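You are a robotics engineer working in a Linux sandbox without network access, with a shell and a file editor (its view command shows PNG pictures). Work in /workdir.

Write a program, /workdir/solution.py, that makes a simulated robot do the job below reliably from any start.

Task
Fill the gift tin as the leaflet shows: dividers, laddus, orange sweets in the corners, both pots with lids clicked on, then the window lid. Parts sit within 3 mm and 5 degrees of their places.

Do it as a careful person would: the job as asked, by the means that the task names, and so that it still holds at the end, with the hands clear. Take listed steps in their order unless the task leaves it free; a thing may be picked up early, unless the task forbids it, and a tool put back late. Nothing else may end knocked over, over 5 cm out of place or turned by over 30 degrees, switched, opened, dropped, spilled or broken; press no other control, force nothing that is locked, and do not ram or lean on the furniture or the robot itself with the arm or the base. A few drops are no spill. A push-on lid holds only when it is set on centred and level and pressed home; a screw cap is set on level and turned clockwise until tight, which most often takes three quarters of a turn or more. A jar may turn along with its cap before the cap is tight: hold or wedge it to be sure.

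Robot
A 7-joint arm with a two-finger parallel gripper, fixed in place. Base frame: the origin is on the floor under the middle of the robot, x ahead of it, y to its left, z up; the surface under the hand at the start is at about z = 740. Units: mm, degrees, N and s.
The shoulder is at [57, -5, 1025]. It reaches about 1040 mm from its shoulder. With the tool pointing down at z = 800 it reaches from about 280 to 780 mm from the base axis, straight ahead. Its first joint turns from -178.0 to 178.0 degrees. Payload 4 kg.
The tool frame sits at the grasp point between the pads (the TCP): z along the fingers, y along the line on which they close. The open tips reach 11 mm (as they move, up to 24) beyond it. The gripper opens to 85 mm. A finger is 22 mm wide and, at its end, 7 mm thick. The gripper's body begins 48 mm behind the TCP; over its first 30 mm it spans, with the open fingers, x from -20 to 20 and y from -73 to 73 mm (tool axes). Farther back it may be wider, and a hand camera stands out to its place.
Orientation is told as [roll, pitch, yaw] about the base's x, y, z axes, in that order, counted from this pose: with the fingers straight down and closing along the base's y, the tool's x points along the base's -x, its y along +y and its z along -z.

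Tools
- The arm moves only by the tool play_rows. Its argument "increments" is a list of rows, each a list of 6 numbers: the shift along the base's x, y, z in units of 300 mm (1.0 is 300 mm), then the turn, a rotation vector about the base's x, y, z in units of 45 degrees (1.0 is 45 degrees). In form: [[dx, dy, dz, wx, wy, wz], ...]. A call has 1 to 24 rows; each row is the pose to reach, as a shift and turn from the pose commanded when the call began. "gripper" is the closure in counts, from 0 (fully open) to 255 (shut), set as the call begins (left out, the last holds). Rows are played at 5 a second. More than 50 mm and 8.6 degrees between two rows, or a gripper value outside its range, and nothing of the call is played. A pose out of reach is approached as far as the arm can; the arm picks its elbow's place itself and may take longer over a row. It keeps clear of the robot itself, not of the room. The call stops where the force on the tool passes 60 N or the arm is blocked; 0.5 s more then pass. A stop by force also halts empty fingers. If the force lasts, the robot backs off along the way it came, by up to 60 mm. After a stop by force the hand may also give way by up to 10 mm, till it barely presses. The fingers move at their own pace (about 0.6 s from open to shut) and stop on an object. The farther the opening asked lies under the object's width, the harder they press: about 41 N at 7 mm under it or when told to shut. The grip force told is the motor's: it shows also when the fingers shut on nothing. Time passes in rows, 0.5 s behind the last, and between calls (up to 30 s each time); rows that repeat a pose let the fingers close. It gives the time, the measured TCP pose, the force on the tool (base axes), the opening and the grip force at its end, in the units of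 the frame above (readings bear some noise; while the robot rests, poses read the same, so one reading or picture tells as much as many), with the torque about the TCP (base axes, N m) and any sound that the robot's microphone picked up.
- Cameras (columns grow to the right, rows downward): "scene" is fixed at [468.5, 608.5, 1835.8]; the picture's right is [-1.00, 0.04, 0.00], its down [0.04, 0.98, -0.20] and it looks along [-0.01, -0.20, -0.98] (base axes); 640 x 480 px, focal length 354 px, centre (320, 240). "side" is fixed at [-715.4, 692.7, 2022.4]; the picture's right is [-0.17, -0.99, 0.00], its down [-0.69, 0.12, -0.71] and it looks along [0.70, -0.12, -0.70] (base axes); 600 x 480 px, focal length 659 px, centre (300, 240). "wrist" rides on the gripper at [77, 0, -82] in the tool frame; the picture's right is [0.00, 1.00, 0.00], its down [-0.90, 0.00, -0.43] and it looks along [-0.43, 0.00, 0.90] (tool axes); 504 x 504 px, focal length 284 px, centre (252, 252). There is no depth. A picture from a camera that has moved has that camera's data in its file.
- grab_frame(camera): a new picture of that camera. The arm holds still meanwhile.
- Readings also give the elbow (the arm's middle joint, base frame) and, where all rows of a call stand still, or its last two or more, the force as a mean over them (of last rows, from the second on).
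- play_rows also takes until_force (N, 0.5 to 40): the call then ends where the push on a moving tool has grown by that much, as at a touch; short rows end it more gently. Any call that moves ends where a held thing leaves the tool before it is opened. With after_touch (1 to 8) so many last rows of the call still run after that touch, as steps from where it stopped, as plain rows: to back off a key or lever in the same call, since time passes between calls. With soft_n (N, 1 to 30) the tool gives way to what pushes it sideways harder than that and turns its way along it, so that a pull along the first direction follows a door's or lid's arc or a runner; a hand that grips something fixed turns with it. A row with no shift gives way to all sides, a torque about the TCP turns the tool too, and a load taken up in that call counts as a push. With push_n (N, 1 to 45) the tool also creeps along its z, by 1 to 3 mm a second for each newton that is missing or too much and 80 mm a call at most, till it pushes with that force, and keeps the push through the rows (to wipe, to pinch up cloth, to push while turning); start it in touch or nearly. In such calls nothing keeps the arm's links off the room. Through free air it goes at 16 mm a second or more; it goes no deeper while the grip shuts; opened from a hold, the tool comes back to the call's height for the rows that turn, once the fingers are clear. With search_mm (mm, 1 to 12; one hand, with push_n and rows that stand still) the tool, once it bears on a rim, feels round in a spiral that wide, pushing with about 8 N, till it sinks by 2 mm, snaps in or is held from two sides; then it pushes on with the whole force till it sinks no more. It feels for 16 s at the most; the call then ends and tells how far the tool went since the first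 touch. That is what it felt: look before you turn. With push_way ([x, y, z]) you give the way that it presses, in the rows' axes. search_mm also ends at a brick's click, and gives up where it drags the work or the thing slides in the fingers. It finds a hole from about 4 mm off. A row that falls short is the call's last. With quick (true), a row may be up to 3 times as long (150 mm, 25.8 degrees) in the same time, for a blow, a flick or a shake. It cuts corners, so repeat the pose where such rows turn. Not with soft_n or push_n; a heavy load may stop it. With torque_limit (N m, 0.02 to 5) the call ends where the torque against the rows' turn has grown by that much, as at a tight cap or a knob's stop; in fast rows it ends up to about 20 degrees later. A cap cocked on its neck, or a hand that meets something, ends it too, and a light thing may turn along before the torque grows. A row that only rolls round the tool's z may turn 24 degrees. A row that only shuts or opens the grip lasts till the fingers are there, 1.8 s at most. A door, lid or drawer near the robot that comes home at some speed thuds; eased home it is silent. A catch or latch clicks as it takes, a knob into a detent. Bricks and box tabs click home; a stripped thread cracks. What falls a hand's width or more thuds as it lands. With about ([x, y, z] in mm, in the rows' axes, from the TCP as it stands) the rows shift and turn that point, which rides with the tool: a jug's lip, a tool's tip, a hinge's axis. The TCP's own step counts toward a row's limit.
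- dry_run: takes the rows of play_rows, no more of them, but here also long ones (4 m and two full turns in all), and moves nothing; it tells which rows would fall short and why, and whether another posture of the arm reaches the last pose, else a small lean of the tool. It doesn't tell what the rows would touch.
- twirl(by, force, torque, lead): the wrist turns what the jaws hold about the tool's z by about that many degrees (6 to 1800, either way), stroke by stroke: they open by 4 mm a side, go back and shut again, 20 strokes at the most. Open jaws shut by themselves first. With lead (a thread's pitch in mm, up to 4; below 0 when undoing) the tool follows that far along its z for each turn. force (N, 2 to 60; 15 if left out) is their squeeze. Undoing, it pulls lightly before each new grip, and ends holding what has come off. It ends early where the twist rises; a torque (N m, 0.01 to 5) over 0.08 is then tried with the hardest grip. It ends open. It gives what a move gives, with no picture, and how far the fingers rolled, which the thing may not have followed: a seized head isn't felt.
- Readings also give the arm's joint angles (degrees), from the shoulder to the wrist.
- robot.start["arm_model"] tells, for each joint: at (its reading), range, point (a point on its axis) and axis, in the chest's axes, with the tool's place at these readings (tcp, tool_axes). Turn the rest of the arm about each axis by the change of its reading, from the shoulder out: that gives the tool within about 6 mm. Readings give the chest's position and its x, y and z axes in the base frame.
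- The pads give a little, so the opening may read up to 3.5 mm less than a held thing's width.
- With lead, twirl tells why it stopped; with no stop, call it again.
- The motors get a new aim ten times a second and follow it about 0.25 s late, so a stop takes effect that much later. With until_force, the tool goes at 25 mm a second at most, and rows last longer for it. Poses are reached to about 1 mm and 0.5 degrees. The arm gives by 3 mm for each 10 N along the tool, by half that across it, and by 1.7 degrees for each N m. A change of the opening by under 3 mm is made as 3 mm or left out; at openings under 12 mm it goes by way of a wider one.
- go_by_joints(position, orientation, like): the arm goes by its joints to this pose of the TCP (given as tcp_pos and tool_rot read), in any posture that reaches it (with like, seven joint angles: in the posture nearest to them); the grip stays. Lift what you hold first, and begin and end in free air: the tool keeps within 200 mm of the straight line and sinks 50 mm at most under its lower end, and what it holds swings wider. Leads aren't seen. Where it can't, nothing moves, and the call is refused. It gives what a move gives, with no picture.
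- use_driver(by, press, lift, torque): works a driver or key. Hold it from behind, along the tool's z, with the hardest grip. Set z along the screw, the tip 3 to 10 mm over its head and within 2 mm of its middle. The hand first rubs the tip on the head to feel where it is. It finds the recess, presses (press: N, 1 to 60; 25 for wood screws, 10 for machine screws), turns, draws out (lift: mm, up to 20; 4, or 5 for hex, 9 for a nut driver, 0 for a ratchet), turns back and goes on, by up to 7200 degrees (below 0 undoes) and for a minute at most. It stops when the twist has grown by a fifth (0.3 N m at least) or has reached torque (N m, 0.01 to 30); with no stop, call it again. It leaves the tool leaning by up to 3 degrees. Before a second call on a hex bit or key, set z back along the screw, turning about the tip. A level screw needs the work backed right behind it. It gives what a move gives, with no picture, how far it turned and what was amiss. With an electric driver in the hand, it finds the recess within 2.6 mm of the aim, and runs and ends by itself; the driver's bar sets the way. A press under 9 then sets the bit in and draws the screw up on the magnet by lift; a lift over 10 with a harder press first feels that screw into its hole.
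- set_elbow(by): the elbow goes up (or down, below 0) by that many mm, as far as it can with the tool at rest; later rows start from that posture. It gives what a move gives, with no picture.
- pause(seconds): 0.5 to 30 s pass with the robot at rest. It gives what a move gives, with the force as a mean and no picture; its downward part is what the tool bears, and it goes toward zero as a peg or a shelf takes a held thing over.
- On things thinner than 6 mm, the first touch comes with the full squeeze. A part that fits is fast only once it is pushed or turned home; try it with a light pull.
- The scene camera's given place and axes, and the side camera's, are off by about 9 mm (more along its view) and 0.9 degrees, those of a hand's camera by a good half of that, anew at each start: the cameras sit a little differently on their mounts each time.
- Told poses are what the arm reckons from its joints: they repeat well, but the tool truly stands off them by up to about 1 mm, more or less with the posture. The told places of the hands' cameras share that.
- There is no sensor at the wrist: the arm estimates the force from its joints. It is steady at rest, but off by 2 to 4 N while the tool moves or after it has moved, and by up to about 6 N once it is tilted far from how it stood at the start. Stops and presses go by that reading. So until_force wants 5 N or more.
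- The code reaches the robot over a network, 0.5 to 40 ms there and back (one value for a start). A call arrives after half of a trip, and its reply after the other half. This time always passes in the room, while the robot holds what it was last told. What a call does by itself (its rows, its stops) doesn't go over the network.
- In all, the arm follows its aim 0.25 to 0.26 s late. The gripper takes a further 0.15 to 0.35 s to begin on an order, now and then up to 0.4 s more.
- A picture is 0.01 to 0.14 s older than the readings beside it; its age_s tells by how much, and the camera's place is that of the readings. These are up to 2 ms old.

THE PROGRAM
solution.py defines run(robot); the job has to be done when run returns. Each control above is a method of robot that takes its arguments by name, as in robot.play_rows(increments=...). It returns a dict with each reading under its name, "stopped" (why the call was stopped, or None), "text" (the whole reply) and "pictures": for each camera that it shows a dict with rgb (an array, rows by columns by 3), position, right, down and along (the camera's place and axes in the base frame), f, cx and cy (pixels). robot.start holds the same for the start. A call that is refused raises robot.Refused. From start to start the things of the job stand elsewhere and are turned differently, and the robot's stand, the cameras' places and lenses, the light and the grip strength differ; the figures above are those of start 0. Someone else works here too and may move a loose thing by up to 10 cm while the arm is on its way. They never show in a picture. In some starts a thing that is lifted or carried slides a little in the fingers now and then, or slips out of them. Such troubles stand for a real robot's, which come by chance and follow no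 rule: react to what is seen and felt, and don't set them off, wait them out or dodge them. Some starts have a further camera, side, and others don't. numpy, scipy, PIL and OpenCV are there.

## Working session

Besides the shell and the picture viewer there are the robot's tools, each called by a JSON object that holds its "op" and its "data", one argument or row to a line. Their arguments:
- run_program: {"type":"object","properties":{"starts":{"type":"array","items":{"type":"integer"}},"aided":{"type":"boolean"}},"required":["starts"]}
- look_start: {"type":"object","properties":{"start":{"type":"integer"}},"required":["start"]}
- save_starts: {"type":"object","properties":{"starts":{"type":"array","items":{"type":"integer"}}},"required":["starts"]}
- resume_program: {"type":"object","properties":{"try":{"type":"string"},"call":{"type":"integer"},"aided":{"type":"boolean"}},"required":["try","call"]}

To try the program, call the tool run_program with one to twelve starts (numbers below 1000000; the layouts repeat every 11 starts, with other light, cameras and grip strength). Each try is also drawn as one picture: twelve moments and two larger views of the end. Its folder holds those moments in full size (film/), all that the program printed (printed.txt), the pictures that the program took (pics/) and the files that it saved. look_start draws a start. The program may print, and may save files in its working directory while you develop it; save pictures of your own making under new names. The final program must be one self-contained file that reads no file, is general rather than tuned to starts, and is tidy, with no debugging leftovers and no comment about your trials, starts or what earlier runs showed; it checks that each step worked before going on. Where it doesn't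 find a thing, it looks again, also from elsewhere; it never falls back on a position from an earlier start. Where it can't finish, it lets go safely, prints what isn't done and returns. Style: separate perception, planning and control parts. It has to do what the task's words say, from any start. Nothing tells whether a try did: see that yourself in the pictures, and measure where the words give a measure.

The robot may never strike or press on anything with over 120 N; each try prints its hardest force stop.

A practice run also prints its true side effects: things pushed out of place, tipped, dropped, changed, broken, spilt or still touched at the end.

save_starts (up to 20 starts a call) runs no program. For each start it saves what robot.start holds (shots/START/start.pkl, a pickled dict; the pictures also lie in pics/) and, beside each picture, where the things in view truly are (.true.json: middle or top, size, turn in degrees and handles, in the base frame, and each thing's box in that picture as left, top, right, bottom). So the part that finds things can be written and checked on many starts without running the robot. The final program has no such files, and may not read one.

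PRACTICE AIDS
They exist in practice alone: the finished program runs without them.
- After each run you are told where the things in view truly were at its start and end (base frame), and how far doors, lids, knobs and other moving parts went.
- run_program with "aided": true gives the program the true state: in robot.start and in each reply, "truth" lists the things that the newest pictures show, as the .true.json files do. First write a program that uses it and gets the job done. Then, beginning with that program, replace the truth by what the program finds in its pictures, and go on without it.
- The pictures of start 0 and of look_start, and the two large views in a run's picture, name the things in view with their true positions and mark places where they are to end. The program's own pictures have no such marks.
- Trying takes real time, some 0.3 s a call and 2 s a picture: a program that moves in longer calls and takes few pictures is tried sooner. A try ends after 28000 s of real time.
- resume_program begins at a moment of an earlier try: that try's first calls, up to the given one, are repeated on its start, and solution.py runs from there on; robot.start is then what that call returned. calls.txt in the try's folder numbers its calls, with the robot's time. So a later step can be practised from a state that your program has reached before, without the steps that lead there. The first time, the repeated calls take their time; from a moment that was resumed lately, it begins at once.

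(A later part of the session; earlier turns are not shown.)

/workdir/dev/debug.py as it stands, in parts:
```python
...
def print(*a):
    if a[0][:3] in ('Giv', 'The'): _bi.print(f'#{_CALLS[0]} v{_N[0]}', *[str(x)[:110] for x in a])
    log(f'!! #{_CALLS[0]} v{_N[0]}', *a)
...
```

{"op": "run_program", "data": {
  "starts": [72,73,74,75,76,77,78,79,80,81,82]
}}

```text
start 72: the program ran to its end; ended at 904 s after 489 calls; force stops 0; side effects: none; picture: runs/039_start72/film.png
truly, at the start (base frame, mm): long divider middle [630.0, -261.0, 762.0], turned 0.0 degrees; long divider middle [630.0, -288.0, 762.0], turned 0.0 degrees; short divider middle [630.0, -315.0, 762.0], turned 0.0 degrees; short divider middle [630.0, -342.0, 762.0], turned 0.0 degrees; short divider middle [630.0, -369.0, 762.0], turned 0.0 degrees; rava laddu middle [469.0, 310.0, 762.0], turned -86.0 degrees; rava laddu middle [474.0, 243.0, 762.0], turned -86.0 degrees; rava laddu middle [478.0, 176.0, 762.0], turned -86.0 degrees; rava laddu middle [483.0, 109.0, 762.0], turned -86.0 degrees; rava laddu middle [537.0, 315.0, 762.0], turned -86.0 degrees; rava laddu middle [541.0, 248.0, 762.0], turned -86.0 degrees; kesari sweet middle [546.0, 181.0, 762.0], turned -86.0 degrees; kesari sweet middle [551.0, 114.0, 762.0], turned -86.0 degrees; kesari sweet middle [605.0, 319.0, 762.0], turned -86.0 degrees; kesari sweet middle [609.0, 252.0, 762.0], turned -86.0 degrees; nut powder pot middle [614.0, 185.0, 760.0], turned -86.0 degrees
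truly, at the end (base frame, mm): long divider middle [661.0, -101.0, 760.0], turned 90.0 degrees; long divider middle [610.0, -101.0, 760.0], turned 90.0 degrees; short divider middle [636.0, -152.0, 760.0], turned 0.0 degrees; short divider middle [636.0, -50.0, 760.0], turned 0.0 degrees; short divider middle [636.0, -101.0, 760.0], turned 0.0 degrees; rava laddu middle [586.0, -127.0, 768.0], turned -92.0 degrees; rava laddu middle [688.0, -126.0, 768.0], turned -89.0 degrees; rava laddu middle [636.0, -24.0, 768.0], turned -89.0 degrees; rava laddu middle [635.0, -178.0, 768.0], turned -90.0 degrees; rava laddu middle [585.0, -76.0, 768.0], turned -90.0 degrees; rava laddu middle [688.0, -75.0, 768.0], turned -90.0 degrees; kesari sweet middle [584.0, -178.0, 768.0], turned -90.0 degrees; kesari sweet middle [685.0, -177.0, 768.0], turned -90.0 degrees; kesari sweet middle [585.0, -24.0, 768.0], turned -89.0 degrees; kesari sweet middle [685.0, -25.0, 768.0], turned -91.0 degrees; nut powder pot middle [638.0, -75.0, 766.0], turned -90.0 degrees
The tin is filled and closed.

start 73: the program ran to its end; ended at 1138 s after 618 calls; force stops 0; side effects: none; picture: runs/039_start73/film.png
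truly, at the start (base frame, mm): long divider middle [623.0, -389.0, 762.0], turned -13.0 degrees; long divider middle [617.0, -415.0, 762.0], turned -13.0 degrees; short divider middle [611.0, -442.0, 762.0], turned -13.0 degrees; short divider middle [605.0, -468.0, 762.0], turned -13.0 degrees; short divider middle [599.0, -494.0, 762.0], turned -13.0 degrees; rava laddu middle [627.0, 235.0, 762.0], turned -110.0 degrees; rava laddu middle [604.0, 172.0, 762.0], turned -110.0 degrees; rava laddu middle [581.0, 109.0, 762.0], turned -110.0 degrees; rava laddu middle [558.0, 46.0, 762.0], turned -110.0 degrees; rava laddu middle [691.0, 211.0, 762.0], turned -110.0 degrees; rava laddu middle [668.0, 149.0, 762.0], turned -110.0 degrees; kesari sweet middle [645.0, 86.0, 762.0], turned -110.0 degrees; kesari sweet middle [622.0, 23.0, 762.0], turned -110.0 degrees; kesari sweet middle [755.0, 188.0, 762.0], turned -110.0 degrees; kesari sweet middle [732.0, 125.0, 762.0], turned -110.0 degrees; nut powder pot middle [709.0, 62.0, 760.0], turned -110.0 degrees
truly, at the end (base frame, mm): long divider middle [711.0, -200.0, 760.0], turned -90.0 degrees; long divider middle [660.0, -200.0, 760.0], turned -90.0 degrees; short divider middle [686.0, -251.0, 760.0], turned 0.0 degrees; short divider middle [686.0, -149.0, 760.0], turned 0.0 degrees; short divider middle [686.0, -200.0, 760.0], turned 0.0 degrees; rava laddu middle [635.0, -225.0, 768.0], turned -91.0 degrees; rava laddu middle [737.0, -226.0, 768.0], turned -14.0 degrees; rava laddu middle [686.0, -124.0, 768.0], turned -89.0 degrees; rava laddu middle [686.0, -276.0, 768.0], turned -98.0 degrees; rava laddu middle [634.0, -173.0, 768.0], turned -90.0 degrees; rava laddu middle [737.0, -175.0, 768.0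], turned -90.0 degrees; kesari sweet middle [633.0, -277.0, 768.0], turned -87.0 degrees; kesari sweet middle [736.0, -275.0, 768.0], turned -90.0 degrees; kesari sweet middle [634.0, -123.0, 768.0], turned -91.0 degrees; kesari sweet middle [737.0, -125.0, 768.0], turned -90.0 degrees; nut powder pot middle [687.0, -174.0, 766.0], turned -89.0 degrees
Laddu: it won't go into its place.
Putting it back: stopped in row 15: the held thing left the tool; the commanded pose is now the measured one.
Laddu: stopped in row 8: the held thing left the tool; the commanded pose is now the measured one.
The tin is filled and closed.

start 74: the program ran to its end; ended at 1149 s after 639 calls; force stops 0; side effects: none; picture: runs/039_start74/film.png
truly, at the start (base frame, mm): long divider middle [629.0, -301.0, 762.0], turned -4.0 degrees; long divider middle [627.0, -328.0, 762.0], turned -4.0 degrees; short divider middle [625.0, -355.0, 762.0], turned -4.0 degrees; short divider middle [623.0, -382.0, 762.0], turned -4.0 degrees; short divider middle [622.0, -409.0, 762.0], turned -4.0 degrees; rava laddu middle [505.0, 295.0, 762.0], turned -79.0 degrees; rava laddu middle [518.0, 229.0, 762.0], turned -79.0 degrees; rava laddu middle [530.0, 163.0, 762.0], turned -79.0 degrees; rava laddu middle [542.0, 97.0, 762.0], turned -79.0 degrees; rava laddu middle [572.0, 307.0, 762.0], turned -79.0 degrees; rava laddu middle [585.0, 241.0, 762.0], turned -79.0 degrees; kesari sweet middle [597.0, 175.0, 762.0], turned -79.0 degrees; kesari sweet middle [609.0, 109.0, 762.0], turned -79.0 degrees; kesari sweet middle [639.0, 319.0, 762.0], turned -79.0 degrees; kesari sweet middle [651.0, 254.0, 762.0], turned -79.0 degrees; nut powder pot middle [664.0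, 188.0, 760.0], turned -79.0 degrees
truly, at the end (base frame, mm): long divider middle [712.0, -100.0, 760.0], turned 90.0 degrees; long divider middle [660.0, -100.0, 760.0], turned 90.0 degrees; short divider middle [686.0, -151.0, 760.0], turned 0.0 degrees; short divider middle [687.0, -49.0, 760.0], turned 0.0 degrees; short divider middle [686.0, -100.0, 760.0], turned 0.0 degrees; rava laddu middle [635.0, -126.0, 768.0], turned -90.0 degrees; rava laddu middle [738.0, -125.0, 768.0], turned -88.0 degrees; rava laddu middle [686.0, -24.0, 768.0], turned -89.0 degrees; rava laddu middle [685.0, -177.0, 768.0], turned -90.0 degrees; rava laddu middle [635.0, -74.0, 768.0], turned -90.0 degrees; rava laddu middle [738.0, -74.0, 768.0], turned -90.0 degrees; kesari sweet middle [635.0, -176.0, 768.0], turned -37.0 degrees; kesari sweet middle [737.0, -177.0, 768.0], turned -89.0 degrees; kesari sweet middle [634.0, -24.0, 768.0], turned -89.0 degrees; kesari sweet middle [738.0, -23.0, 768.0], turned 138.0 degrees; nut powder pot middle [686.0, -75.0, 766.0], turned -91.0 degrees
Orange sweet: stopped in row 15: the held thing left the tool; the commanded pose is now the measured one.
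Orange sweet: it won't go into its place.
Putting it back: stopped in row 1: the held thing left the tool; the commanded pose is now the measured one.
The tin is filled and closed.

start 75: the program ran to its end; ended at 991 s after 555 calls; force stops 0; side effects: none; picture: runs/039_start75/film.png
truly, at the start (base frame, mm): long divider middle [589.0, 271.0, 762.0], turned 54.0 degrees; long divider middle [611.0, 255.0, 762.0], turned 54.0 degrees; short divider middle [632.0, 239.0, 762.0], turned 54.0 degrees; short divider middle [654.0, 223.0, 762.0], turned 54.0 degrees; short divider middle [676.0, 207.0, 762.0], turned 54.0 degrees; rava laddu middle [159.0, 662.0, 762.0], turned -41.0 degrees; rava laddu middle [209.0, 617.0, 762.0], turned -41.0 degrees; rava laddu middle [260.0, 573.0, 762.0], turned -41.0 degrees; rava laddu middle [310.0, 529.0, 762.0], turned -41.0 degrees; rava laddu middle [204.0, 713.0, 762.0], turned -41.0 degrees; rava laddu middle [254.0, 668.0, 762.0], turned -41.0 degrees; kesari sweet middle [305.0, 624.0, 762.0], turned -41.0 degrees; kesari sweet middle [355.0, 580.0, 762.0], turned -41.0 degrees; kesari sweet middle [249.0, 764.0, 762.0], turned -41.0 degrees; kesari sweet middle [299.0, 719.0, 762.0], turned -41.0 degrees; nut powder pot middle [349.0, 675.0, 760.0], turned -41.0 degrees
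truly, at the end (base frame, mm): long divider middle [539.0, 468.0, 760.0], turned 135.0 degrees; long divider middle [502.0, 431.0, 760.0], turned 135.0 degrees; short divider middle [557.0, 413.0, 760.0], turned 45.0 degrees; short divider middle [484.0, 486.0, 760.0], turned 45.0 degrees; short divider middle [521.0, 449.0, 760.0], turned 45.0 degrees; rava laddu middle [502.0, 395.0, 768.0], turned -45.0 degrees; rava laddu middle [575.0, 467.0, 768.0], turned -46.0 degrees; rava laddu middle [465.0, 505.0, 768.0], turned -43.0 degrees; rava laddu middle [575.0, 395.0, 768.0], turned -43.0 degrees; rava laddu middle [467.0, 431.0, 768.0], turned -38.0 degrees; rava laddu middle [538.0, 504.0, 768.0], turned -45.0 degrees; kesari sweet middle [503.0, 540.0, 768.0], turned -43.0 degrees; kesari sweet middle [539.0, 359.0, 768.0], turned -45.0 degrees; kesari sweet middle [430.0, 467.0, 768.0], turned -46.0 degrees; kesari sweet middle [612.0, 432.0, 768.0], turned -3.0 degrees; nut powder pot middle [504.0, 467.0, 766.0], turned -44.0 degrees
Long divider: stopped in row 6: the held thing left the tool; the commanded pose is now the measured one.
Laddu: stopped in row 5: the held thing left the tool; the commanded pose is now the measured one.
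Orange sweet: stopped in row 5: the held thing left the tool; the commanded pose is now the measured one.
The tin is filled and closed.

start 76: the program ran to its end; ended at 869 s after 471 calls; force stops 0; side effects: none; picture: runs/039_start76/film.png
truly, at the start (base frame, mm): long divider middle [580.0, -425.0, 762.0], turned -2.0 degrees; long divider middle [579.0, -452.0, 762.0], turned -2.0 degrees; short divider middle [578.0, -479.0, 762.0], turned -2.0 degrees; short divider middle [577.0, -506.0, 762.0], turned -2.0 degrees; short divider middle [575.0, -533.0, 762.0], turned -2.0 degrees; rava laddu middle [546.0, 166.0, 762.0], turned -91.0 degrees; rava laddu middle [545.0, 99.0, 762.0], turned -91.0 degrees; rava laddu middle [544.0, 32.0, 762.0], turned -91.0 degrees; rava laddu middle [544.0, -35.0, 762.0], turned -91.0 degrees; rava laddu middle [614.0, 165.0, 762.0], turned -91.0 degrees; rava laddu middle [613.0, 98.0, 762.0], turned -91.0 degrees; kesari sweet middle [612.0, 31.0, 762.0], turned -91.0 degrees; kesari sweet middle [612.0, -36.0, 762.0], turned -91.0 degrees; kesari sweet middle [682.0, 164.0, 762.0], turned -91.0 degrees; kesari sweet middle [681.0, 97.0, 762.0], turned -91.0 degrees; nut powder pot middle [680.0, 30.0, 760.0], turned -91.0 degrees
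truly, at the end (base frame, mm): long divider middle [662.0, -251.0, 760.0], turned -90.0 degrees; long divider middle [610.0, -251.0, 760.0], turned -90.0 degrees; short divider middle [636.0, -302.0, 760.0], turned 0.0 degrees; short divider middle [636.0, -200.0, 760.0], turned 0.0 degrees; short divider middle [636.0, -251.0, 760.0], turned 0.0 degrees; rava laddu middle [585.0, -276.0, 768.0], turned -90.0 degrees; rava laddu middle [686.0, -277.0, 768.0], turned -89.0 degrees; rava laddu middle [636.0, -174.0, 768.0], turned -90.0 degrees; rava laddu middle [635.0, -328.0, 768.0], turned -89.0 degrees; rava laddu middle [585.0, -225.0, 768.0], turned -90.0 degrees; rava laddu middle [687.0, -226.0, 768.0], turned -90.0 degrees; kesari sweet middle [586.0, -328.0, 768.0], turned -90.0 degrees; kesari sweet middle [686.0, -327.0, 768.0], turned -90.0 degrees; kesari sweet middle [586.0, -174.0, 768.0], turned -90.0 degrees; kesari sweet middle [686.0, -175.0, 768.0], turned -90.0 degrees; nut powder pot middle [636.0, -226.0, 766.0], turned -89.0 degrees
The tin is filled and closed.

start 77: the program ran to its end; ended at 1414 s after 800 calls; force stops 0; side effects: none; picture: runs/039_start77/film.png
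truly, at the start (base frame, mm): long divider middle [643.0, 304.0, 762.0], turned 33.0 degrees; long divider middle [658.0, 282.0, 762.0], turned 33.0 degrees; short divider middle [673.0, 259.0, 762.0], turned 33.0 degrees; short divider middle [687.0, 236.0, 762.0], turned 33.0 degrees; short divider middle [702.0, 214.0, 762.0], turned 33.0 degrees; rava laddu middle [134.0, 655.0, 762.0], turned -42.0 degrees; rava laddu middle [184.0, 609.0, 762.0], turned -42.0 degrees; rava laddu middle [233.0, 564.0, 762.0], turned -42.0 degrees; rava laddu middle [283.0, 519.0, 762.0], turned -42.0 degrees; rava laddu middle [180.0, 705.0, 762.0], turned -42.0 degrees; rava laddu middle [230.0, 660.0, 762.0], turned -42.0 degrees; kesari sweet middle [279.0, 614.0, 762.0], turned -42.0 degrees; kesari sweet middle [328.0, 569.0, 762.0], turned -42.0 degrees; kesari sweet middle [226.0, 755.0, 762.0], turned -42.0 degrees; kesari sweet middle [276.0, 710.0, 762.0], turned -42.0 degrees; nut powder pot middle [325.0, 664.0, 760.0], turned -42.0 degrees
truly, at the end (base frame, mm): long divider middle [538.0, 467.0, 760.0], turned 135.0 degrees; long divider middle [502.0, 431.0, 760.0], turned 135.0 degrees; short divider middle [557.0, 413.0, 760.0], turned 45.0 degrees; short divider middle [484.0, 485.0, 760.0], turned 45.0 degrees; short divider middle [520.0, 448.0, 760.0], turned 45.0 degrees; rava laddu middle [502.0, 394.0, 768.0], turned -45.0 degrees; rava laddu middle [575.0, 468.0, 768.0], turned -43.0 degrees; rava laddu middle [466.0, 504.0, 768.0], turned -44.0 degrees; rava laddu middle [575.0, 396.0, 768.0], turned -43.0 degrees; rava laddu middle [466.0, 431.0, 768.0], turned -45.0 degrees; rava laddu middle [539.0, 504.0, 768.0], turned 137.0 degrees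; kesari sweet middle [537.0, 360.0, 768.0], turned -45.0 degrees; kesari sweet middle [611.0, 430.0, 768.0], turned -128.0 degrees; kesari sweet middle [429.0, 468.0, 768.0], turned -90.0 degrees; kesari sweet middle [502.0, 539.0, 768.0], turned 123.0 degrees; nut powder pot middle [502.0, 467.0, 766.0], turned -47.0 degrees
Pot lid: stopped in row 5: the held thing left the tool; the commanded pose is now the measured one.
Pot lid: the fingers didn't get it.
Laddu: stopped in row 5: the held thing left the tool; the commanded pose is now the measured one.
Orange sweet: stopped in row 5: the held thing left the tool; the commanded pose is now the measured one.
Orange sweet: stopped in row 8: the held thing left the tool; the commanded pose is now the measured one.
Orange sweet: stopped in row 15: the held thing left the tool; the commanded pose is now the measured one.
Window lid: no laddu shows in its place.
Laddu: no laddu shows in its place.
Laddu: no laddu shows in its place.
The tin is filled and closed.

start 78: the program ran to its end; ended at 1254 s after 719 calls; force stops 0; side effects: none; picture: runs/039_start78/film.png
truly, at the start (base frame, mm): long divider middle [626.0, -321.0, 762.0], turned 5.0 degrees; long divider middle [628.0, -348.0, 762.0], turned 5.0 degrees; short divider middle [630.0, -375.0, 762.0], turned 5.0 degrees; short divider middle [632.0, -402.0, 762.0], turned 5.0 degrees; short divider middle [634.0, -429.0, 762.0], turned 5.0 degrees; rava laddu middle [614.0, 250.0, 762.0], turned -84.0 degrees; rava laddu middle [621.0, 184.0, 762.0], turned -84.0 degrees; rava laddu middle [629.0, 117.0, 762.0], turned -84.0 degrees; rava laddu middle [636.0, 51.0, 762.0], turned -84.0 degrees; rava laddu middle [681.0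, 258.0, 762.0], turned -84.0 degrees; rava laddu middle [689.0, 191.0, 762.0], turned -84.0 degrees; kesari sweet middle [696.0, 125.0, 762.0], turned -84.0 degrees; kesari sweet middle [704.0, 58.0, 762.0], turned -84.0 degrees; kesari sweet middle [749.0, 265.0, 762.0], turned -84.0 degrees; kesari sweet middle [756.0, 199.0, 762.0], turned -84.0 degrees; nut powder pot middle [764.0, 132.0, 760.0], turned -84.0 degrees
truly, at the end (base frame, mm): long divider middle [662.0, -150.0, 760.0], turned 90.0 degrees; long divider middle [611.0, -150.0, 760.0], turned -90.0 degrees; short divider middle [636.0, -201.0, 760.0], turned 0.0 degrees; short divider middle [636.0, -99.0, 760.0], turned 0.0 degrees; short divider middle [636.0, -150.0, 760.0], turned 0.0 degrees; rava laddu middle [585.0, -175.0, 768.0], turned -81.0 degrees; rava laddu middle [687.0, -175.0, 768.0], turned -88.0 degrees; rava laddu middle [636.0, -73.0, 768.0], turned -90.0 degrees; rava laddu middle [637.0, -227.0, 768.0], turned -89.0 degrees; rava laddu middle [584.0, -124.0, 768.0], turned -89.0 degrees; rava laddu middle [688.0, -123.0, 768.0], turned -82.0 degrees; kesari sweet middle [585.0, -227.0, 768.0], turned -93.0 degrees; kesari sweet middle [688.0, -228.0, 768.0], turned -86.0 degrees; kesari sweet middle [586.0, -74.0, 768.0], turned -89.0 degrees; kesari sweet middle [687.0, -74.0, 768.0], turned -103.0 degrees; nut powder pot middle [636.0, -124.0, 766.0], turned -90.0 degrees
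Orange sweet: stopped in row 5: the held thing left the tool; the commanded pose is now the measured one.
Window lid: the sweets have shifted under it.
The tin is filled and closed.

start 79: the program ran to its end; ended at 901 s after 487 calls; force stops 0; side effects: none; picture: runs/039_start79/film.png
truly, at the start (base frame, mm): long divider middle [575.0, -389.0, 762.0], turned -1.0 degrees; long divider middle [575.0, -416.0, 762.0], turned -1.0 degrees; short divider middle [574.0, -443.0, 762.0], turned -1.0 degrees; short divider middle [574.0, -470.0, 762.0], turned -1.0 degrees; short divider middle [573.0, -497.0, 762.0], turned -1.0 degrees; rava laddu middle [590.0, 222.0, 762.0], turned -102.0 degrees; rava laddu middle [576.0, 157.0, 762.0], turned -102.0 degrees; rava laddu middle [562.0, 91.0, 762.0], turned -102.0 degrees; rava laddu middle [548.0, 26.0, 762.0], turned -102.0 degrees; rava laddu middle [656.0, 208.0, 762.0], turned -102.0 degrees; rava laddu middle [642.0, 142.0, 762.0], turned -102.0 degrees; kesari sweet middle [628.0, 77.0, 762.0], turned -102.0 degrees; kesari sweet middle [614.0, 11.0, 762.0], turned -102.0 degrees; kesari sweet middle [723.0, 194.0, 762.0], turned -102.0 degrees; kesari sweet middle [709.0, 128.0, 762.0], turned -102.0 degrees; nut powder pot middle [695.0, 63.0, 760.0], turned -102.0 degrees
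truly, at the end (base frame, mm): long divider middle [662.0, -201.0, 760.0], turned -90.0 degrees; long divider middle [610.0, -201.0, 760.0], turned -90.0 degrees; short divider middle [636.0, -252.0, 760.0], turned 0.0 degrees; short divider middle [636.0, -150.0, 760.0], turned 0.0 degrees; short divider middle [636.0, -201.0, 760.0], turned 0.0 degrees; rava laddu middle [585.0, -227.0, 768.0], turned -90.0 degrees; rava laddu middle [687.0, -226.0, 768.0], turned -90.0 degrees; rava laddu middle [636.0, -124.0, 768.0], turned -88.0 degrees; rava laddu middle [636.0, -278.0, 768.0], turned -89.0 degrees; rava laddu middle [585.0, -176.0, 768.0], turned -90.0 degrees; rava laddu middle [687.0, -175.0, 768.0], turned -89.0 degrees; kesari sweet middle [586.0, -278.0, 768.0], turned -94.0 degrees; kesari sweet middle [686.0, -278.0, 768.0], turned -90.0 degrees; kesari sweet middle [586.0, -124.0, 768.0], turned -88.0 degrees; kesari sweet middle [687.0, -125.0, 768.0], turned -90.0 degrees; nut powder pot middle [636.0, -176.0, 766.0], turned -89.0 degrees
The tin is filled and closed.

start 80: the program ran to its end; ended at 1398 s after 783 calls; force stops 0; side effects: none; picture: runs/039_start80/film.png
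truly, at the start (base frame, mm): long divider middle [647.0, -261.0, 762.0], turned 1.0 degrees; long divider middle [647.0, -288.0, 762.0], turned 1.0 degrees; short divider middle [647.0, -315.0, 762.0], turned 1.0 degrees; short divider middle [648.0, -342.0, 762.0], turned 1.0 degrees; short divider middle [648.0, -369.0, 762.0], turned 1.0 degrees; rava laddu middle [557.0, 286.0, 762.0], turned -67.0 degrees; rava laddu middle [583.0, 224.0, 762.0], turned -67.0 degrees; rava laddu middle [609.0, 162.0, 762.0], turned -67.0 degrees; rava laddu middle [636.0, 101.0, 762.0], turned -67.0 degrees; rava laddu middle [619.0, 312.0, 762.0], turned -67.0 degrees; rava laddu middle [646.0, 251.0, 762.0], turned -67.0 degrees; kesari sweet middle [672.0, 189.0, 762.0], turned -67.0 degrees; kesari sweet middle [698.0, 127.0, 762.0], turned -67.0 degrees; kesari sweet middle [682.0, 339.0, 762.0], turned -67.0 degrees; kesari sweet middle [708.0, 277.0, 762.0], turned -67.0 degrees; nut powder pot middle [734.0, 216.0, 760.0], turned -67.0 degrees
truly, at the end (base frame, mm): long divider middle [661.0, -100.0, 760.0], turned 90.0 degrees; long divider middle [610.0, -100.0, 760.0], turned 90.0 degrees; short divider middle [635.0, -151.0, 760.0], turned 0.0 degrees; short divider middle [636.0, -49.0, 760.0], turned 0.0 degrees; short divider middle [635.0, -101.0, 760.0], turned 0.0 degrees; rava laddu middle [689.0, -125.0, 768.0], turned -118.0 degrees; rava laddu middle [635.0, -23.0, 768.0], turned -89.0 degrees; rava laddu middle [636.0, -177.0, 768.0], turned -94.0 degrees; rava laddu middle [585.0, -125.0, 768.0], turned -90.0 degrees; rava laddu middle [585.0, -75.0, 768.0], turned -90.0 degrees; rava laddu middle [688.0, -75.0, 768.0], turned -39.0 degrees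; kesari sweet middle [685.0, -177.0, 768.0], turned -90.0 degrees; kesari sweet middle [584.0, -177.0, 768.0], turned -90.0 degrees; kesari sweet middle [584.0, -23.0, 768.0], turned -92.0 degrees; kesari sweet middle [688.0, -23.0, 768.0], turned -90.0 degrees; nut powder pot middle [637.0, -127.0, 766.0], turned -90.0 degrees
Long divider: stopped in row 5: the held thing left the tool; the commanded pose is now the measured one.
Pot lid: the fingers didn't get it.
Laddu: stopped in row 9: the held thing left the tool; the commanded pose is now the measured one.
Laddu: stopped in row 24: the held thing left the tool; the commanded pose is now the measured one.
Laddu: stopped in row 24: the held thing left the tool; the commanded pose is now the measured one.
Laddu: stopped in row 17: the held thing left the tool; the commanded pose is now the measured one.
The tin is filled and closed.

start 81: the program ran to its end; ended at 892 s after 471 calls; force stops 0; side effects: none; picture: runs/039_start81/film.png
truly, at the start (base frame, mm): long divider middle [559.0, 402.0, 762.0], turned 45.0 degrees; long divider middle [578.0, 383.0, 762.0], turned 45.0 degrees; short divider middle [598.0, 364.0, 762.0], turned 45.0 degrees; short divider middle [617.0, 345.0, 762.0], turned 45.0 degrees; short divider middle [636.0, 326.0, 762.0], turned 45.0 degrees; rava laddu middle [45.0, 689.0, 762.0], turned -43.0 degrees; rava laddu middle [95.0, 644.0, 762.0], turned -43.0 degrees; rava laddu middle [144.0, 598.0, 762.0], turned -43.0 degrees; rava laddu middle [193.0, 553.0, 762.0], turned -43.0 degrees; rava laddu middle [91.0, 739.0, 762.0], turned -43.0 degrees; rava laddu middle [141.0, 694.0, 762.0], turned -43.0 degrees; kesari sweet middle [190.0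, 648.0, 762.0], turned -43.0 degrees; kesari sweet middle [239.0, 603.0, 762.0], turned -43.0 degrees; kesari sweet middle [137.0, 789.0, 762.0], turned -43.0 degrees; kesari sweet middle [187.0, 744.0, 762.0], turned -43.0 degrees; nut powder pot middle [236.0, 698.0, 760.0], turned -43.0 degrees
truly, at the end (base frame, mm): long divider middle [467.0, 539.0, 760.0], turned 135.0 degrees; long divider middle [431.0, 503.0, 760.0], turned 135.0 degrees; short divider middle [486.0, 485.0, 760.0], turned 45.0 degrees; short divider middle [413.0, 557.0, 760.0], turned 45.0 degrees; short divider middle [449.0, 521.0, 760.0], turned 45.0 degrees; rava laddu middle [431.0, 466.0, 768.0], turned -45.0 degrees; rava laddu middle [503.0, 538.0, 768.0], turned -45.0 degrees; rava laddu middle [395.0, 575.0, 768.0], turned -43.0 degrees; rava laddu middle [503.0, 467.0, 768.0], turned -44.0 degrees; rava laddu middle [395.0, 503.0, 768.0], turned -45.0 degrees; rava laddu middle [467.0, 575.0, 768.0], turned -45.0 degrees; kesari sweet middle [467.0, 430.0, 768.0], turned -46.0 degrees; kesari sweet middle [539.0, 502.0, 768.0], turned -45.0 degrees; kesari sweet middle [359.0, 539.0, 768.0], turned -46.0 degrees; kesari sweet middle [431.0, 611.0, 768.0], turned -45.0 degrees; nut powder pot middle [432.0, 540.0, 766.0], turned -43.0 degrees
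The tin is filled and closed.

start 82: the program ran to its end; ended at 918 s after 485 calls; force stops 0; side effects: none; picture: runs/039_start82/film.png
truly, at the start (base frame, mm): long divider middle [621.0, 180.0, 762.0], turned 30.0 degrees; long divider middle [635.0, 156.0, 762.0], turned 30.0 degrees; short divider middle [648.0, 133.0, 762.0], turned 30.0 degrees; short divider middle [662.0, 110.0, 762.0], turned 30.0 degrees; short divider middle [675.0, 86.0, 762.0], turned 30.0 degrees; rava laddu middle [190.0, 540.0, 762.0], turned -37.0 degrees; rava laddu middle [244.0, 500.0, 762.0], turned -37.0 degrees; rava laddu middle [297.0, 459.0, 762.0], turned -37.0 degrees; rava laddu middle [351.0, 419.0, 762.0], turned -37.0 degrees; rava laddu middle [231.0, 594.0, 762.0], turned -37.0 degrees; rava laddu middle [285.0, 554.0, 762.0], turned -37.0 degrees; kesari sweet middle [338.0, 514.0, 762.0], turned -37.0 degrees; kesari sweet middle [392.0, 473.0, 762.0], turned -37.0 degrees; kesari sweet middle [272.0, 648.0, 762.0], turned -37.0 degrees; kesari sweet middle [326.0, 608.0, 762.0], turned -37.0 degrees; nut powder pot middle [379.0, 568.0, 760.0], turned -37.0 degrees
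truly, at the end (base frame, mm): long divider middle [609.0, 397.0, 760.0], turned 135.0 degrees; long divider middle [572.0, 360.0, 760.0], turned 135.0 degrees; short divider middle [627.0, 343.0, 760.0], turned 45.0 degrees; short divider middle [555.0, 415.0, 760.0], turned 45.0 degrees; short divider middle [591.0, 379.0, 760.0], turned 44.0 degrees; rava laddu middle [572.0, 324.0, 768.0], turned -45.0 degrees; rava laddu middle [644.0, 397.0, 768.0], turned -45.0 degrees; rava laddu middle [537.0, 433.0, 768.0], turned -43.0 degrees; rava laddu middle [644.0, 324.0, 768.0], turned -44.0 degrees; rava laddu middle [537.0, 362.0, 768.0], turned -46.0 degrees; rava laddu middle [609.0, 433.0, 768.0], turned -45.0 degrees; kesari sweet middle [609.0, 288.0, 768.0], turned -44.0 degrees; kesari sweet middle [679.0, 360.0, 768.0], turned -47.0 degrees; kesari sweet middle [501.0, 398.0, 768.0], turned -42.0 degrees; kesari sweet middle [572.0, 468.0, 768.0], turned -46.0 degrees; nut powder pot middle [574.0, 397.0, 766.0], turned -45.0 degrees
The tin is filled and closed.
```

```bash
cd /workdir; ls runs/039_start80 runs/039_start80/film; ls runs/039_start80/pics | tail -4; cmp solution.py /tmp/final_a.py && echo same
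cat > dev/measure039.py <<'E'
import numpy as np
D={72:"661 -101 610 -101 636 -152 636 -50 636 -101|586 -127 688 -126 636 -24 635 -178 585 -76 688 -75|584 -178 685 -177 585 -24 685 -25|638 -75|90",
73:"711 -200 660 -200 686 -251 686 -149 686 -200|635 -225 737 -226 686 -124 686 -276 634 -173 737 -175|633 -277 736 -275 634 -123 737 -125|687 -174|90",
74:"712 -100 660 -100 686 -151 687 -49 686 -100|635 -126 738 -125 686 -24 685 -177 635 -74 738 -74|635 -176 737 -177 634 -24 738 -23|686 -75|90",
75:"539 468 502 431 557 413 484 486 521 449|502 395 575 467 465 505 575 395 467 431 538 504|503 540 539 359 430 467 612 432|504 467|135",
76:"662 -251 610 -251 636 -302 636 -200 636 -251|585 -276 686 -277 636 -174 635 -328 585 -225 687 -226|586 -328 686 -327 586 -174 686 -175|636 -226|90",
77:"538 467 502 431 557 413 484 485 520 448|502 394 575 468 466 504 575 396 466 431 539 504|537 360 611 430 429 468 502 539|502 467|135",
78:"662 -150 611 -150 636 -201 636 -99 636 -150|585 -175 687 -175 636 -73 637 -227 584 -124 688 -123|585 -227 688 -228 586 -74 687 -74|636 -124|90",
79:"662 -201 610 -201 636 -252 636 -150 636 -201|585 -227 687 -226 636 -124 636 -278 585 -176 687 -175|586 -278 686 -278 586 -124 687 -125|636 -176|90",
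80:"661 -100 610 -100 635 -151 636 -49 635 -101|689 -125 635 -23 636 -177 585 -125 585 -75 688 -75|685 -177 584 -177 584 -23 688 -23|637 -127|90",
81:"467 539 431 503 486 485 413 557 449 521|431 466 503 538 395 575 503 467 395 503 467 575|467 430 539 502 359 539 431 611|432 540|135",
82:"609 397 572 360 627 343 555 415 591 379|572 324 644 397 537 433 644 324 537 362 609 433|609 288 679 360 501 398 572 468|574 397|135"}
P=51
G={'div':[(0,.5),(0,-.5),(0,0),(1,0),(-1,0)],'laddu':[(a,b) for a in(.5,-.5) for b in(1,-1)]+[(1.5,0),(-1.5,0)],'orange':[(a,b) for a in(1.5,-1.5) for b in(1,-1)],'pot':[(.5,0),(-.5,0)]}
for s,t in D.items():
    *g,yaw=t.split('|'); g=[np.array(x.split(),float).reshape(-1,2)@[1,1j] for x in g]; c=g[0].mean(); out=[]
    for (k,pl),z in zip(G.items(),g):
        z=(z-c)*np.exp(-1j*np.radians(float(yaw))); d=np.abs(z[:,None]-np.array(pl)@[P,P*1j]); assert len(set(d.argmin(1)))==len(z)
        out.append(f'{k} {d.min(1).max():.1f}')
    print(s,*out)
E
python dev/measure039.py
```

```text
runs/039_start80:
calls.txt
film
film.png
pics
printed.txt
solution.py

runs/039_start80/film:
00_0s.png
01_48s.png
02_101s.png
03_168s.png
04_275s.png
05_420s.png
06_578s.png
07_691s.png
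08_822s.png
09_991s.png
10_1145s.png
11_1398s.png
838_wrist.json
838_wrist.png
841_wrist.json
841_wrist.png
same
72 div 0.3 laddu 1.3 orange 1.9 pot 2.3
73 div 0.3 laddu 1.7 orange 1.9 pot 1.3
74 div 0.8 laddu 1.3 orange 1.3 pot 0.5
75 div 0.8 laddu 2.1 orange 1.4 pot 1.5
76 div 0.5 laddu 1.1 orange 1.1 pot 0.5
77 div 0.8 laddu 1.5 orange 1.8 pot 0.2
78 div 0.3 laddu 1.7 orange 1.7 pot 0.5
79 div 0.5 laddu 0.5 orange 1.1 pot 0.5
80 div 0.9 laddu 2.7 orange 1.7 pot 2.1
81 div 0.7 laddu 1.1 orange 1.0 pot 1.3
82 div 1.1 laddu 1.3 orange 2.1 pot 1.2
```

```bash
cd /workdir; python - <<'E'
from PIL import Image, ImageDraw
import glob
W=420
m=Image.new('RGB',(W*4,W*3))
for i,s in enumerate(range(72,83)):
    f=sorted(glob.glob(f'runs/039_start{s}/pics/*_wrist.png'))[-1]
    im=Image.open(f).convert('RGB').crop((80,10,420,350)).resize((W,W),Image.LANCZOS)
    ImageDraw.Draw(im).text((5,5),str(s),fill='yellow')
    m.paste(im,(i%4*W,i//4*W))
m.save('/tmp/m1.png')
E
```

```text
(no output)
```

View /tmp/m1.png

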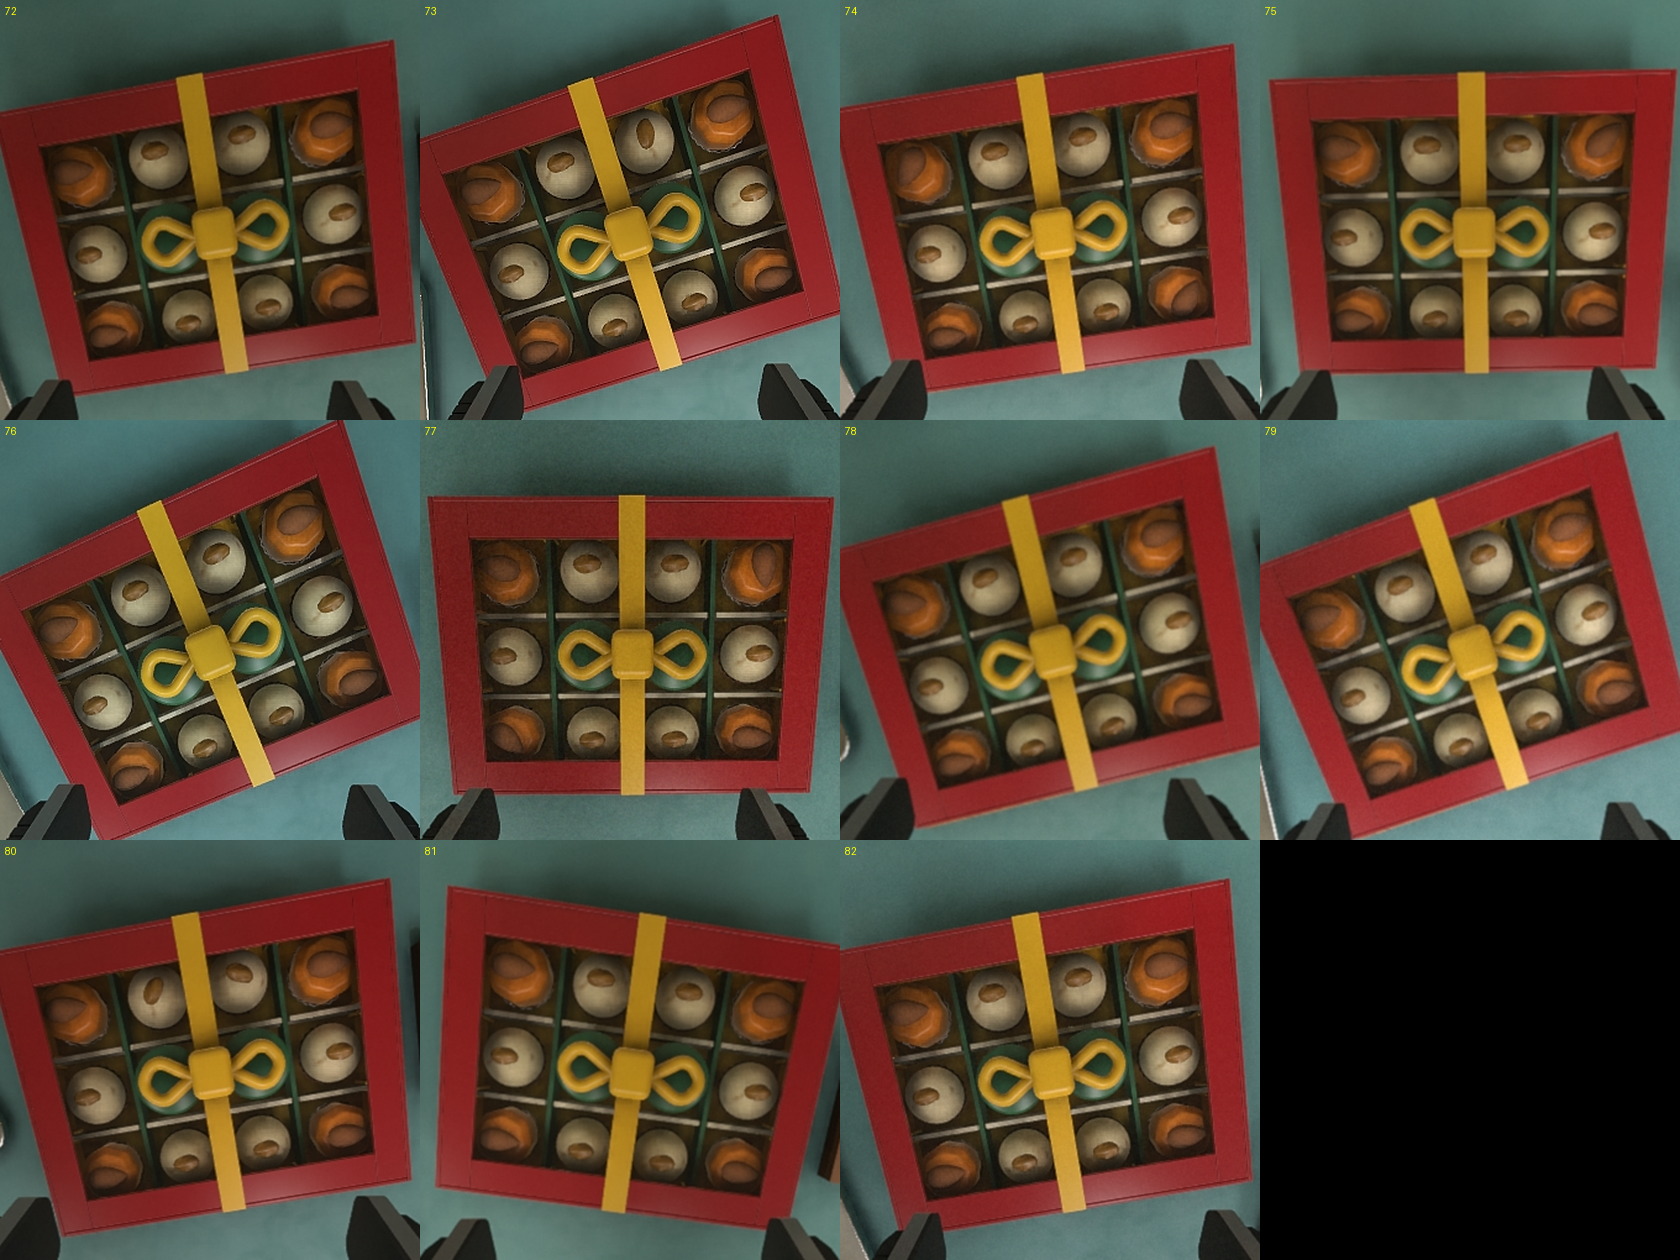

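View /workdir/runs/039_start77/film.png

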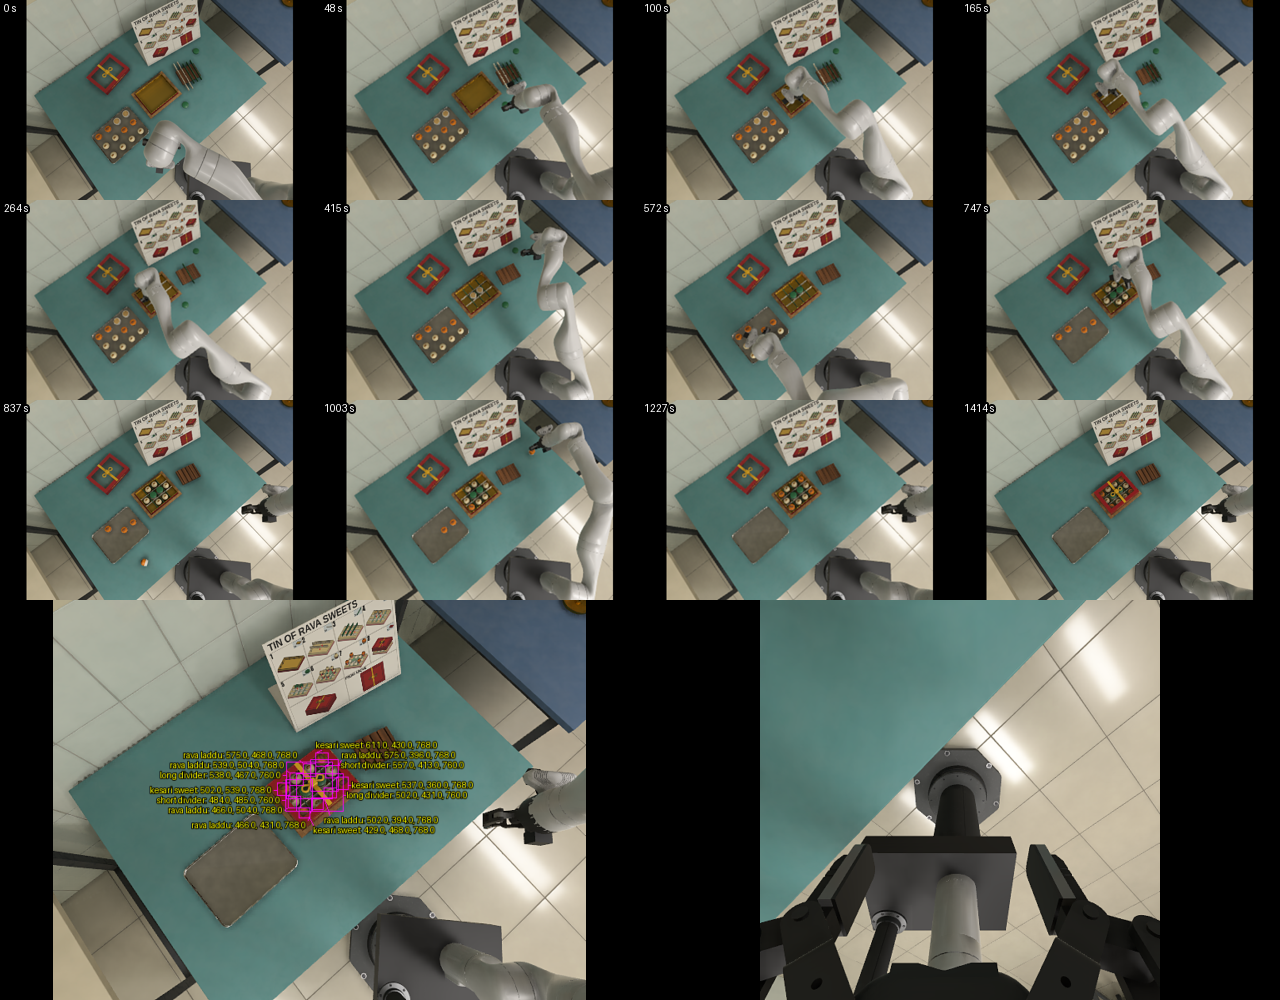

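```bash
cd /workdir; ls *.png /tmp/*leaf* 2>/dev/null | head; grep -l "" runs/0*_start*/pics/*side.png 2>/dev/null | wc -l; python - <<'E'
import glob,json,numpy as np,cv2
from PIL import Image
# wrist pictures with the most white (leaflet) in them
best=[]
for f in glob.glob('/workdir/runs/039_start*/pics/*_wrist.png')+glob.glob('/workdir/runs/00*_start*/pics/*_wrist.png'):
    a=cv2.imread(f)[::4,::4]; h=cv2.cvtColor(a,cv2.COLOR_BGR2HSV)
    w=((h[...,1]<35)&(h[...,2]>130)).mean(); r=(((h[...,0]<6)|(h[...,0]>170))&(h[...,1]>120)).mean()
    if r>0.004: best.append((w,f))
best.sort(reverse=True); print(best[:12])
m=Image.new('RGB',(504*3,504*2))
for i,(w,f) in enumerate(best[:6]): m.paste(Image.open(f),(i%3*504,i//3*504))
m.save('/tmp/m1.png')
E
```

```text
107
[(np.float64(0.4414210128495843), '/workdir/runs/003_start4/pics/022_wrist.png'), (np.float64(0.43795666414714035), '/workdir/runs/003_start4/pics/020_wrist.png'), (np.float64(0.3628747795414462), '/workdir/runs/003_start4/pics/017_wrist.png'), (np.float64(0.3110355253212396), '/workdir/runs/003_start4/pics/024_wrist.png'), (np.float64(0.3017762660619803), '/workdir/runs/039_start77/pics/833_wrist.png'), (np.float64(0.2988788107835727), '/workdir/runs/003_start4/pics/026_wrist.png'), (np.float64(0.2935878054925674), '/workdir/runs/039_start73/pics/647_wrist.png'), (np.float64(0.2382212144116906), '/workdir/runs/039_start79/pics/269_wrist.png'), (np.float64(0.23664651045603427), '/workdir/runs/039_start79/pics/511_wrist.png'), (np.float64(0.23563869992441422), '/workdir/runs/039_start76/pics/000_wrist.png'), (np.float64(0.2217183169564122), '/workdir/runs/008_start3/pics/398_wrist.png'), (np.float64(0.21283698664651046), '/workdir/runs/039_start81/pics/479_wrist.png')]
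```

View /tmp/m1.png

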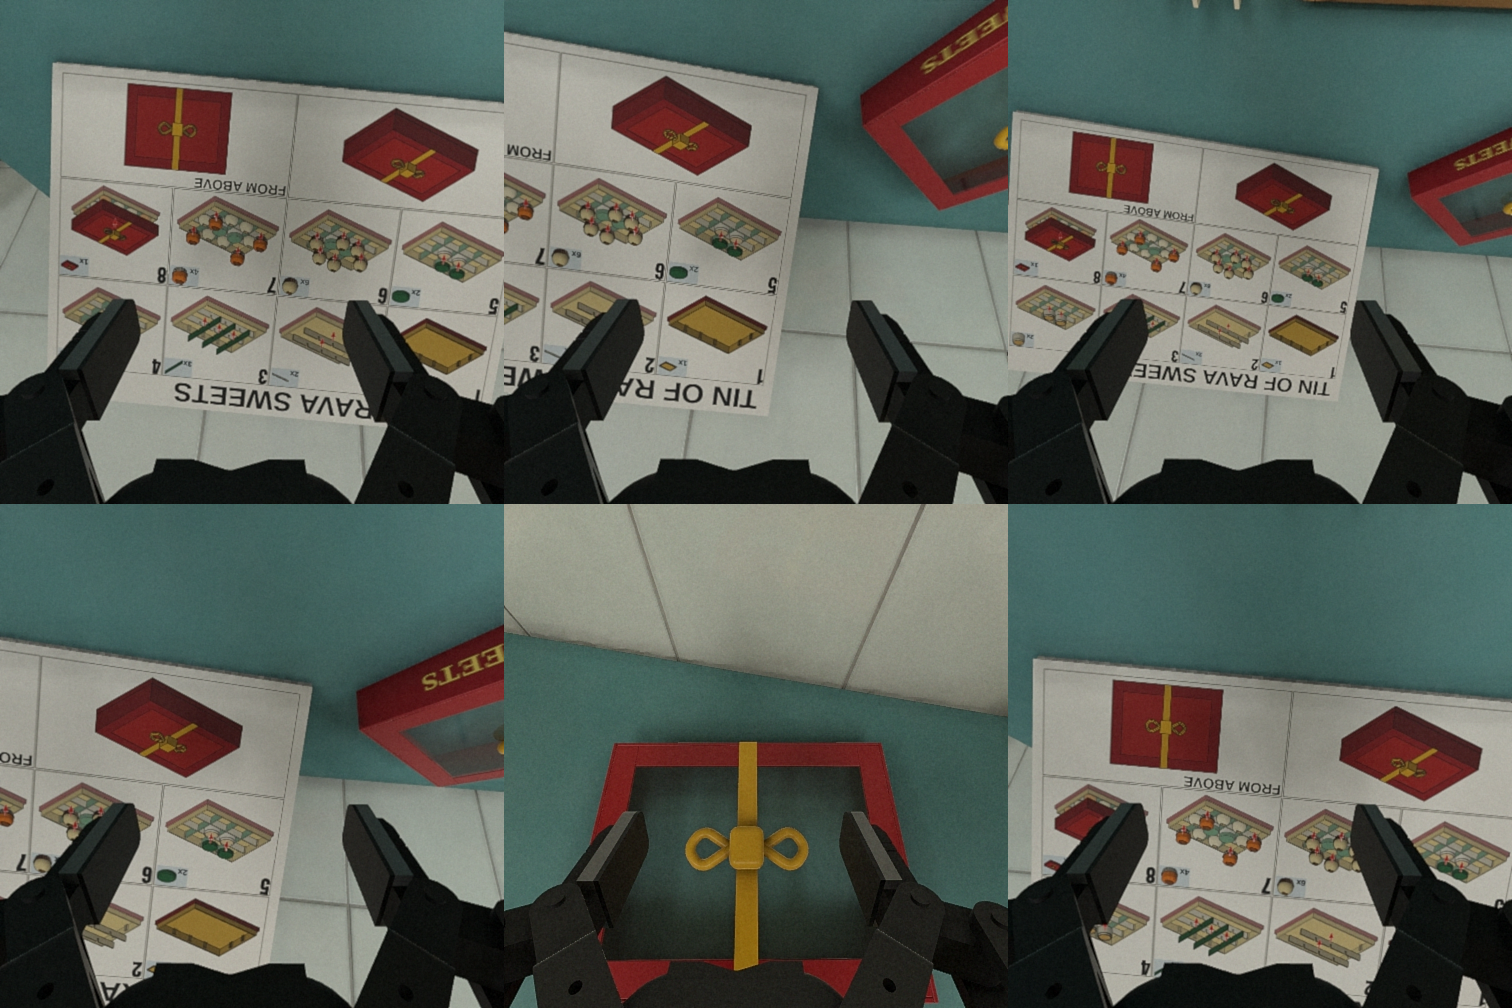

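```bash
cd /workdir; ls runs/039_start77/pics/*_wrist.png | tail -32 | xargs -n1 basename | tr '\n' ' '; echo; ls runs/039_start78/pics/*_wrist.png | tail -24 | xargs -n1 basename | tr '\n' ' '; python - <<'E'
from PIL import Image, ImageDraw
import glob,os
fs=sorted(glob.glob('runs/039_start77/pics/*_wrist.png'))[-28:-4]
W=280
m=Image.new('RGB',(W*6,W*4))
for i,f in enumerate(fs):
    im=Image.open(f).convert('RGB').crop((60,20,444,404)).resize((W,W),Image.LANCZOS)
    ImageDraw.Draw(im).text((5,5),os.path.basename(f)[:3],fill='yellow'); m.paste(im,(i%6*W,i//6*W))
m.save('/tmp/m1.png')
E
```

```text
708_wrist.png 711_wrist.png 714_wrist.png 717_wrist.png 720_wrist.png 723_wrist.png 726_wrist.png 729_wrist.png 732_wrist.png 735_wrist.png 738_wrist.png 741_wrist.png 744_wrist.png 747_wrist.png 750_wrist.png 753_wrist.png 772_wrist.png 775_wrist.png 778_wrist.png 781_wrist.png 789_wrist.png 797_wrist.png 805_wrist.png 808_wrist.png 811_wrist.png 819_wrist.png 822_wrist.png 830_wrist.png 833_wrist.png 842_wrist.png 856_wrist.png 859_wrist.png 
636_wrist.png 639_wrist.png 647_wrist.png 650_wrist.png 658_wrist.png 667_wrist.png 670_wrist.png 679_wrist.png 682_wrist.png 690_wrist.png 693_wrist.png 701_wrist.png 705_wrist.png 714_wrist.png 717_wrist.png 725_wrist.png 728_wrist.png 737_wrist.png 740_wrist.png 749_wrist.png 752_wrist.png 760_wrist.png 773_wrist.png 776_wrist.png 
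```

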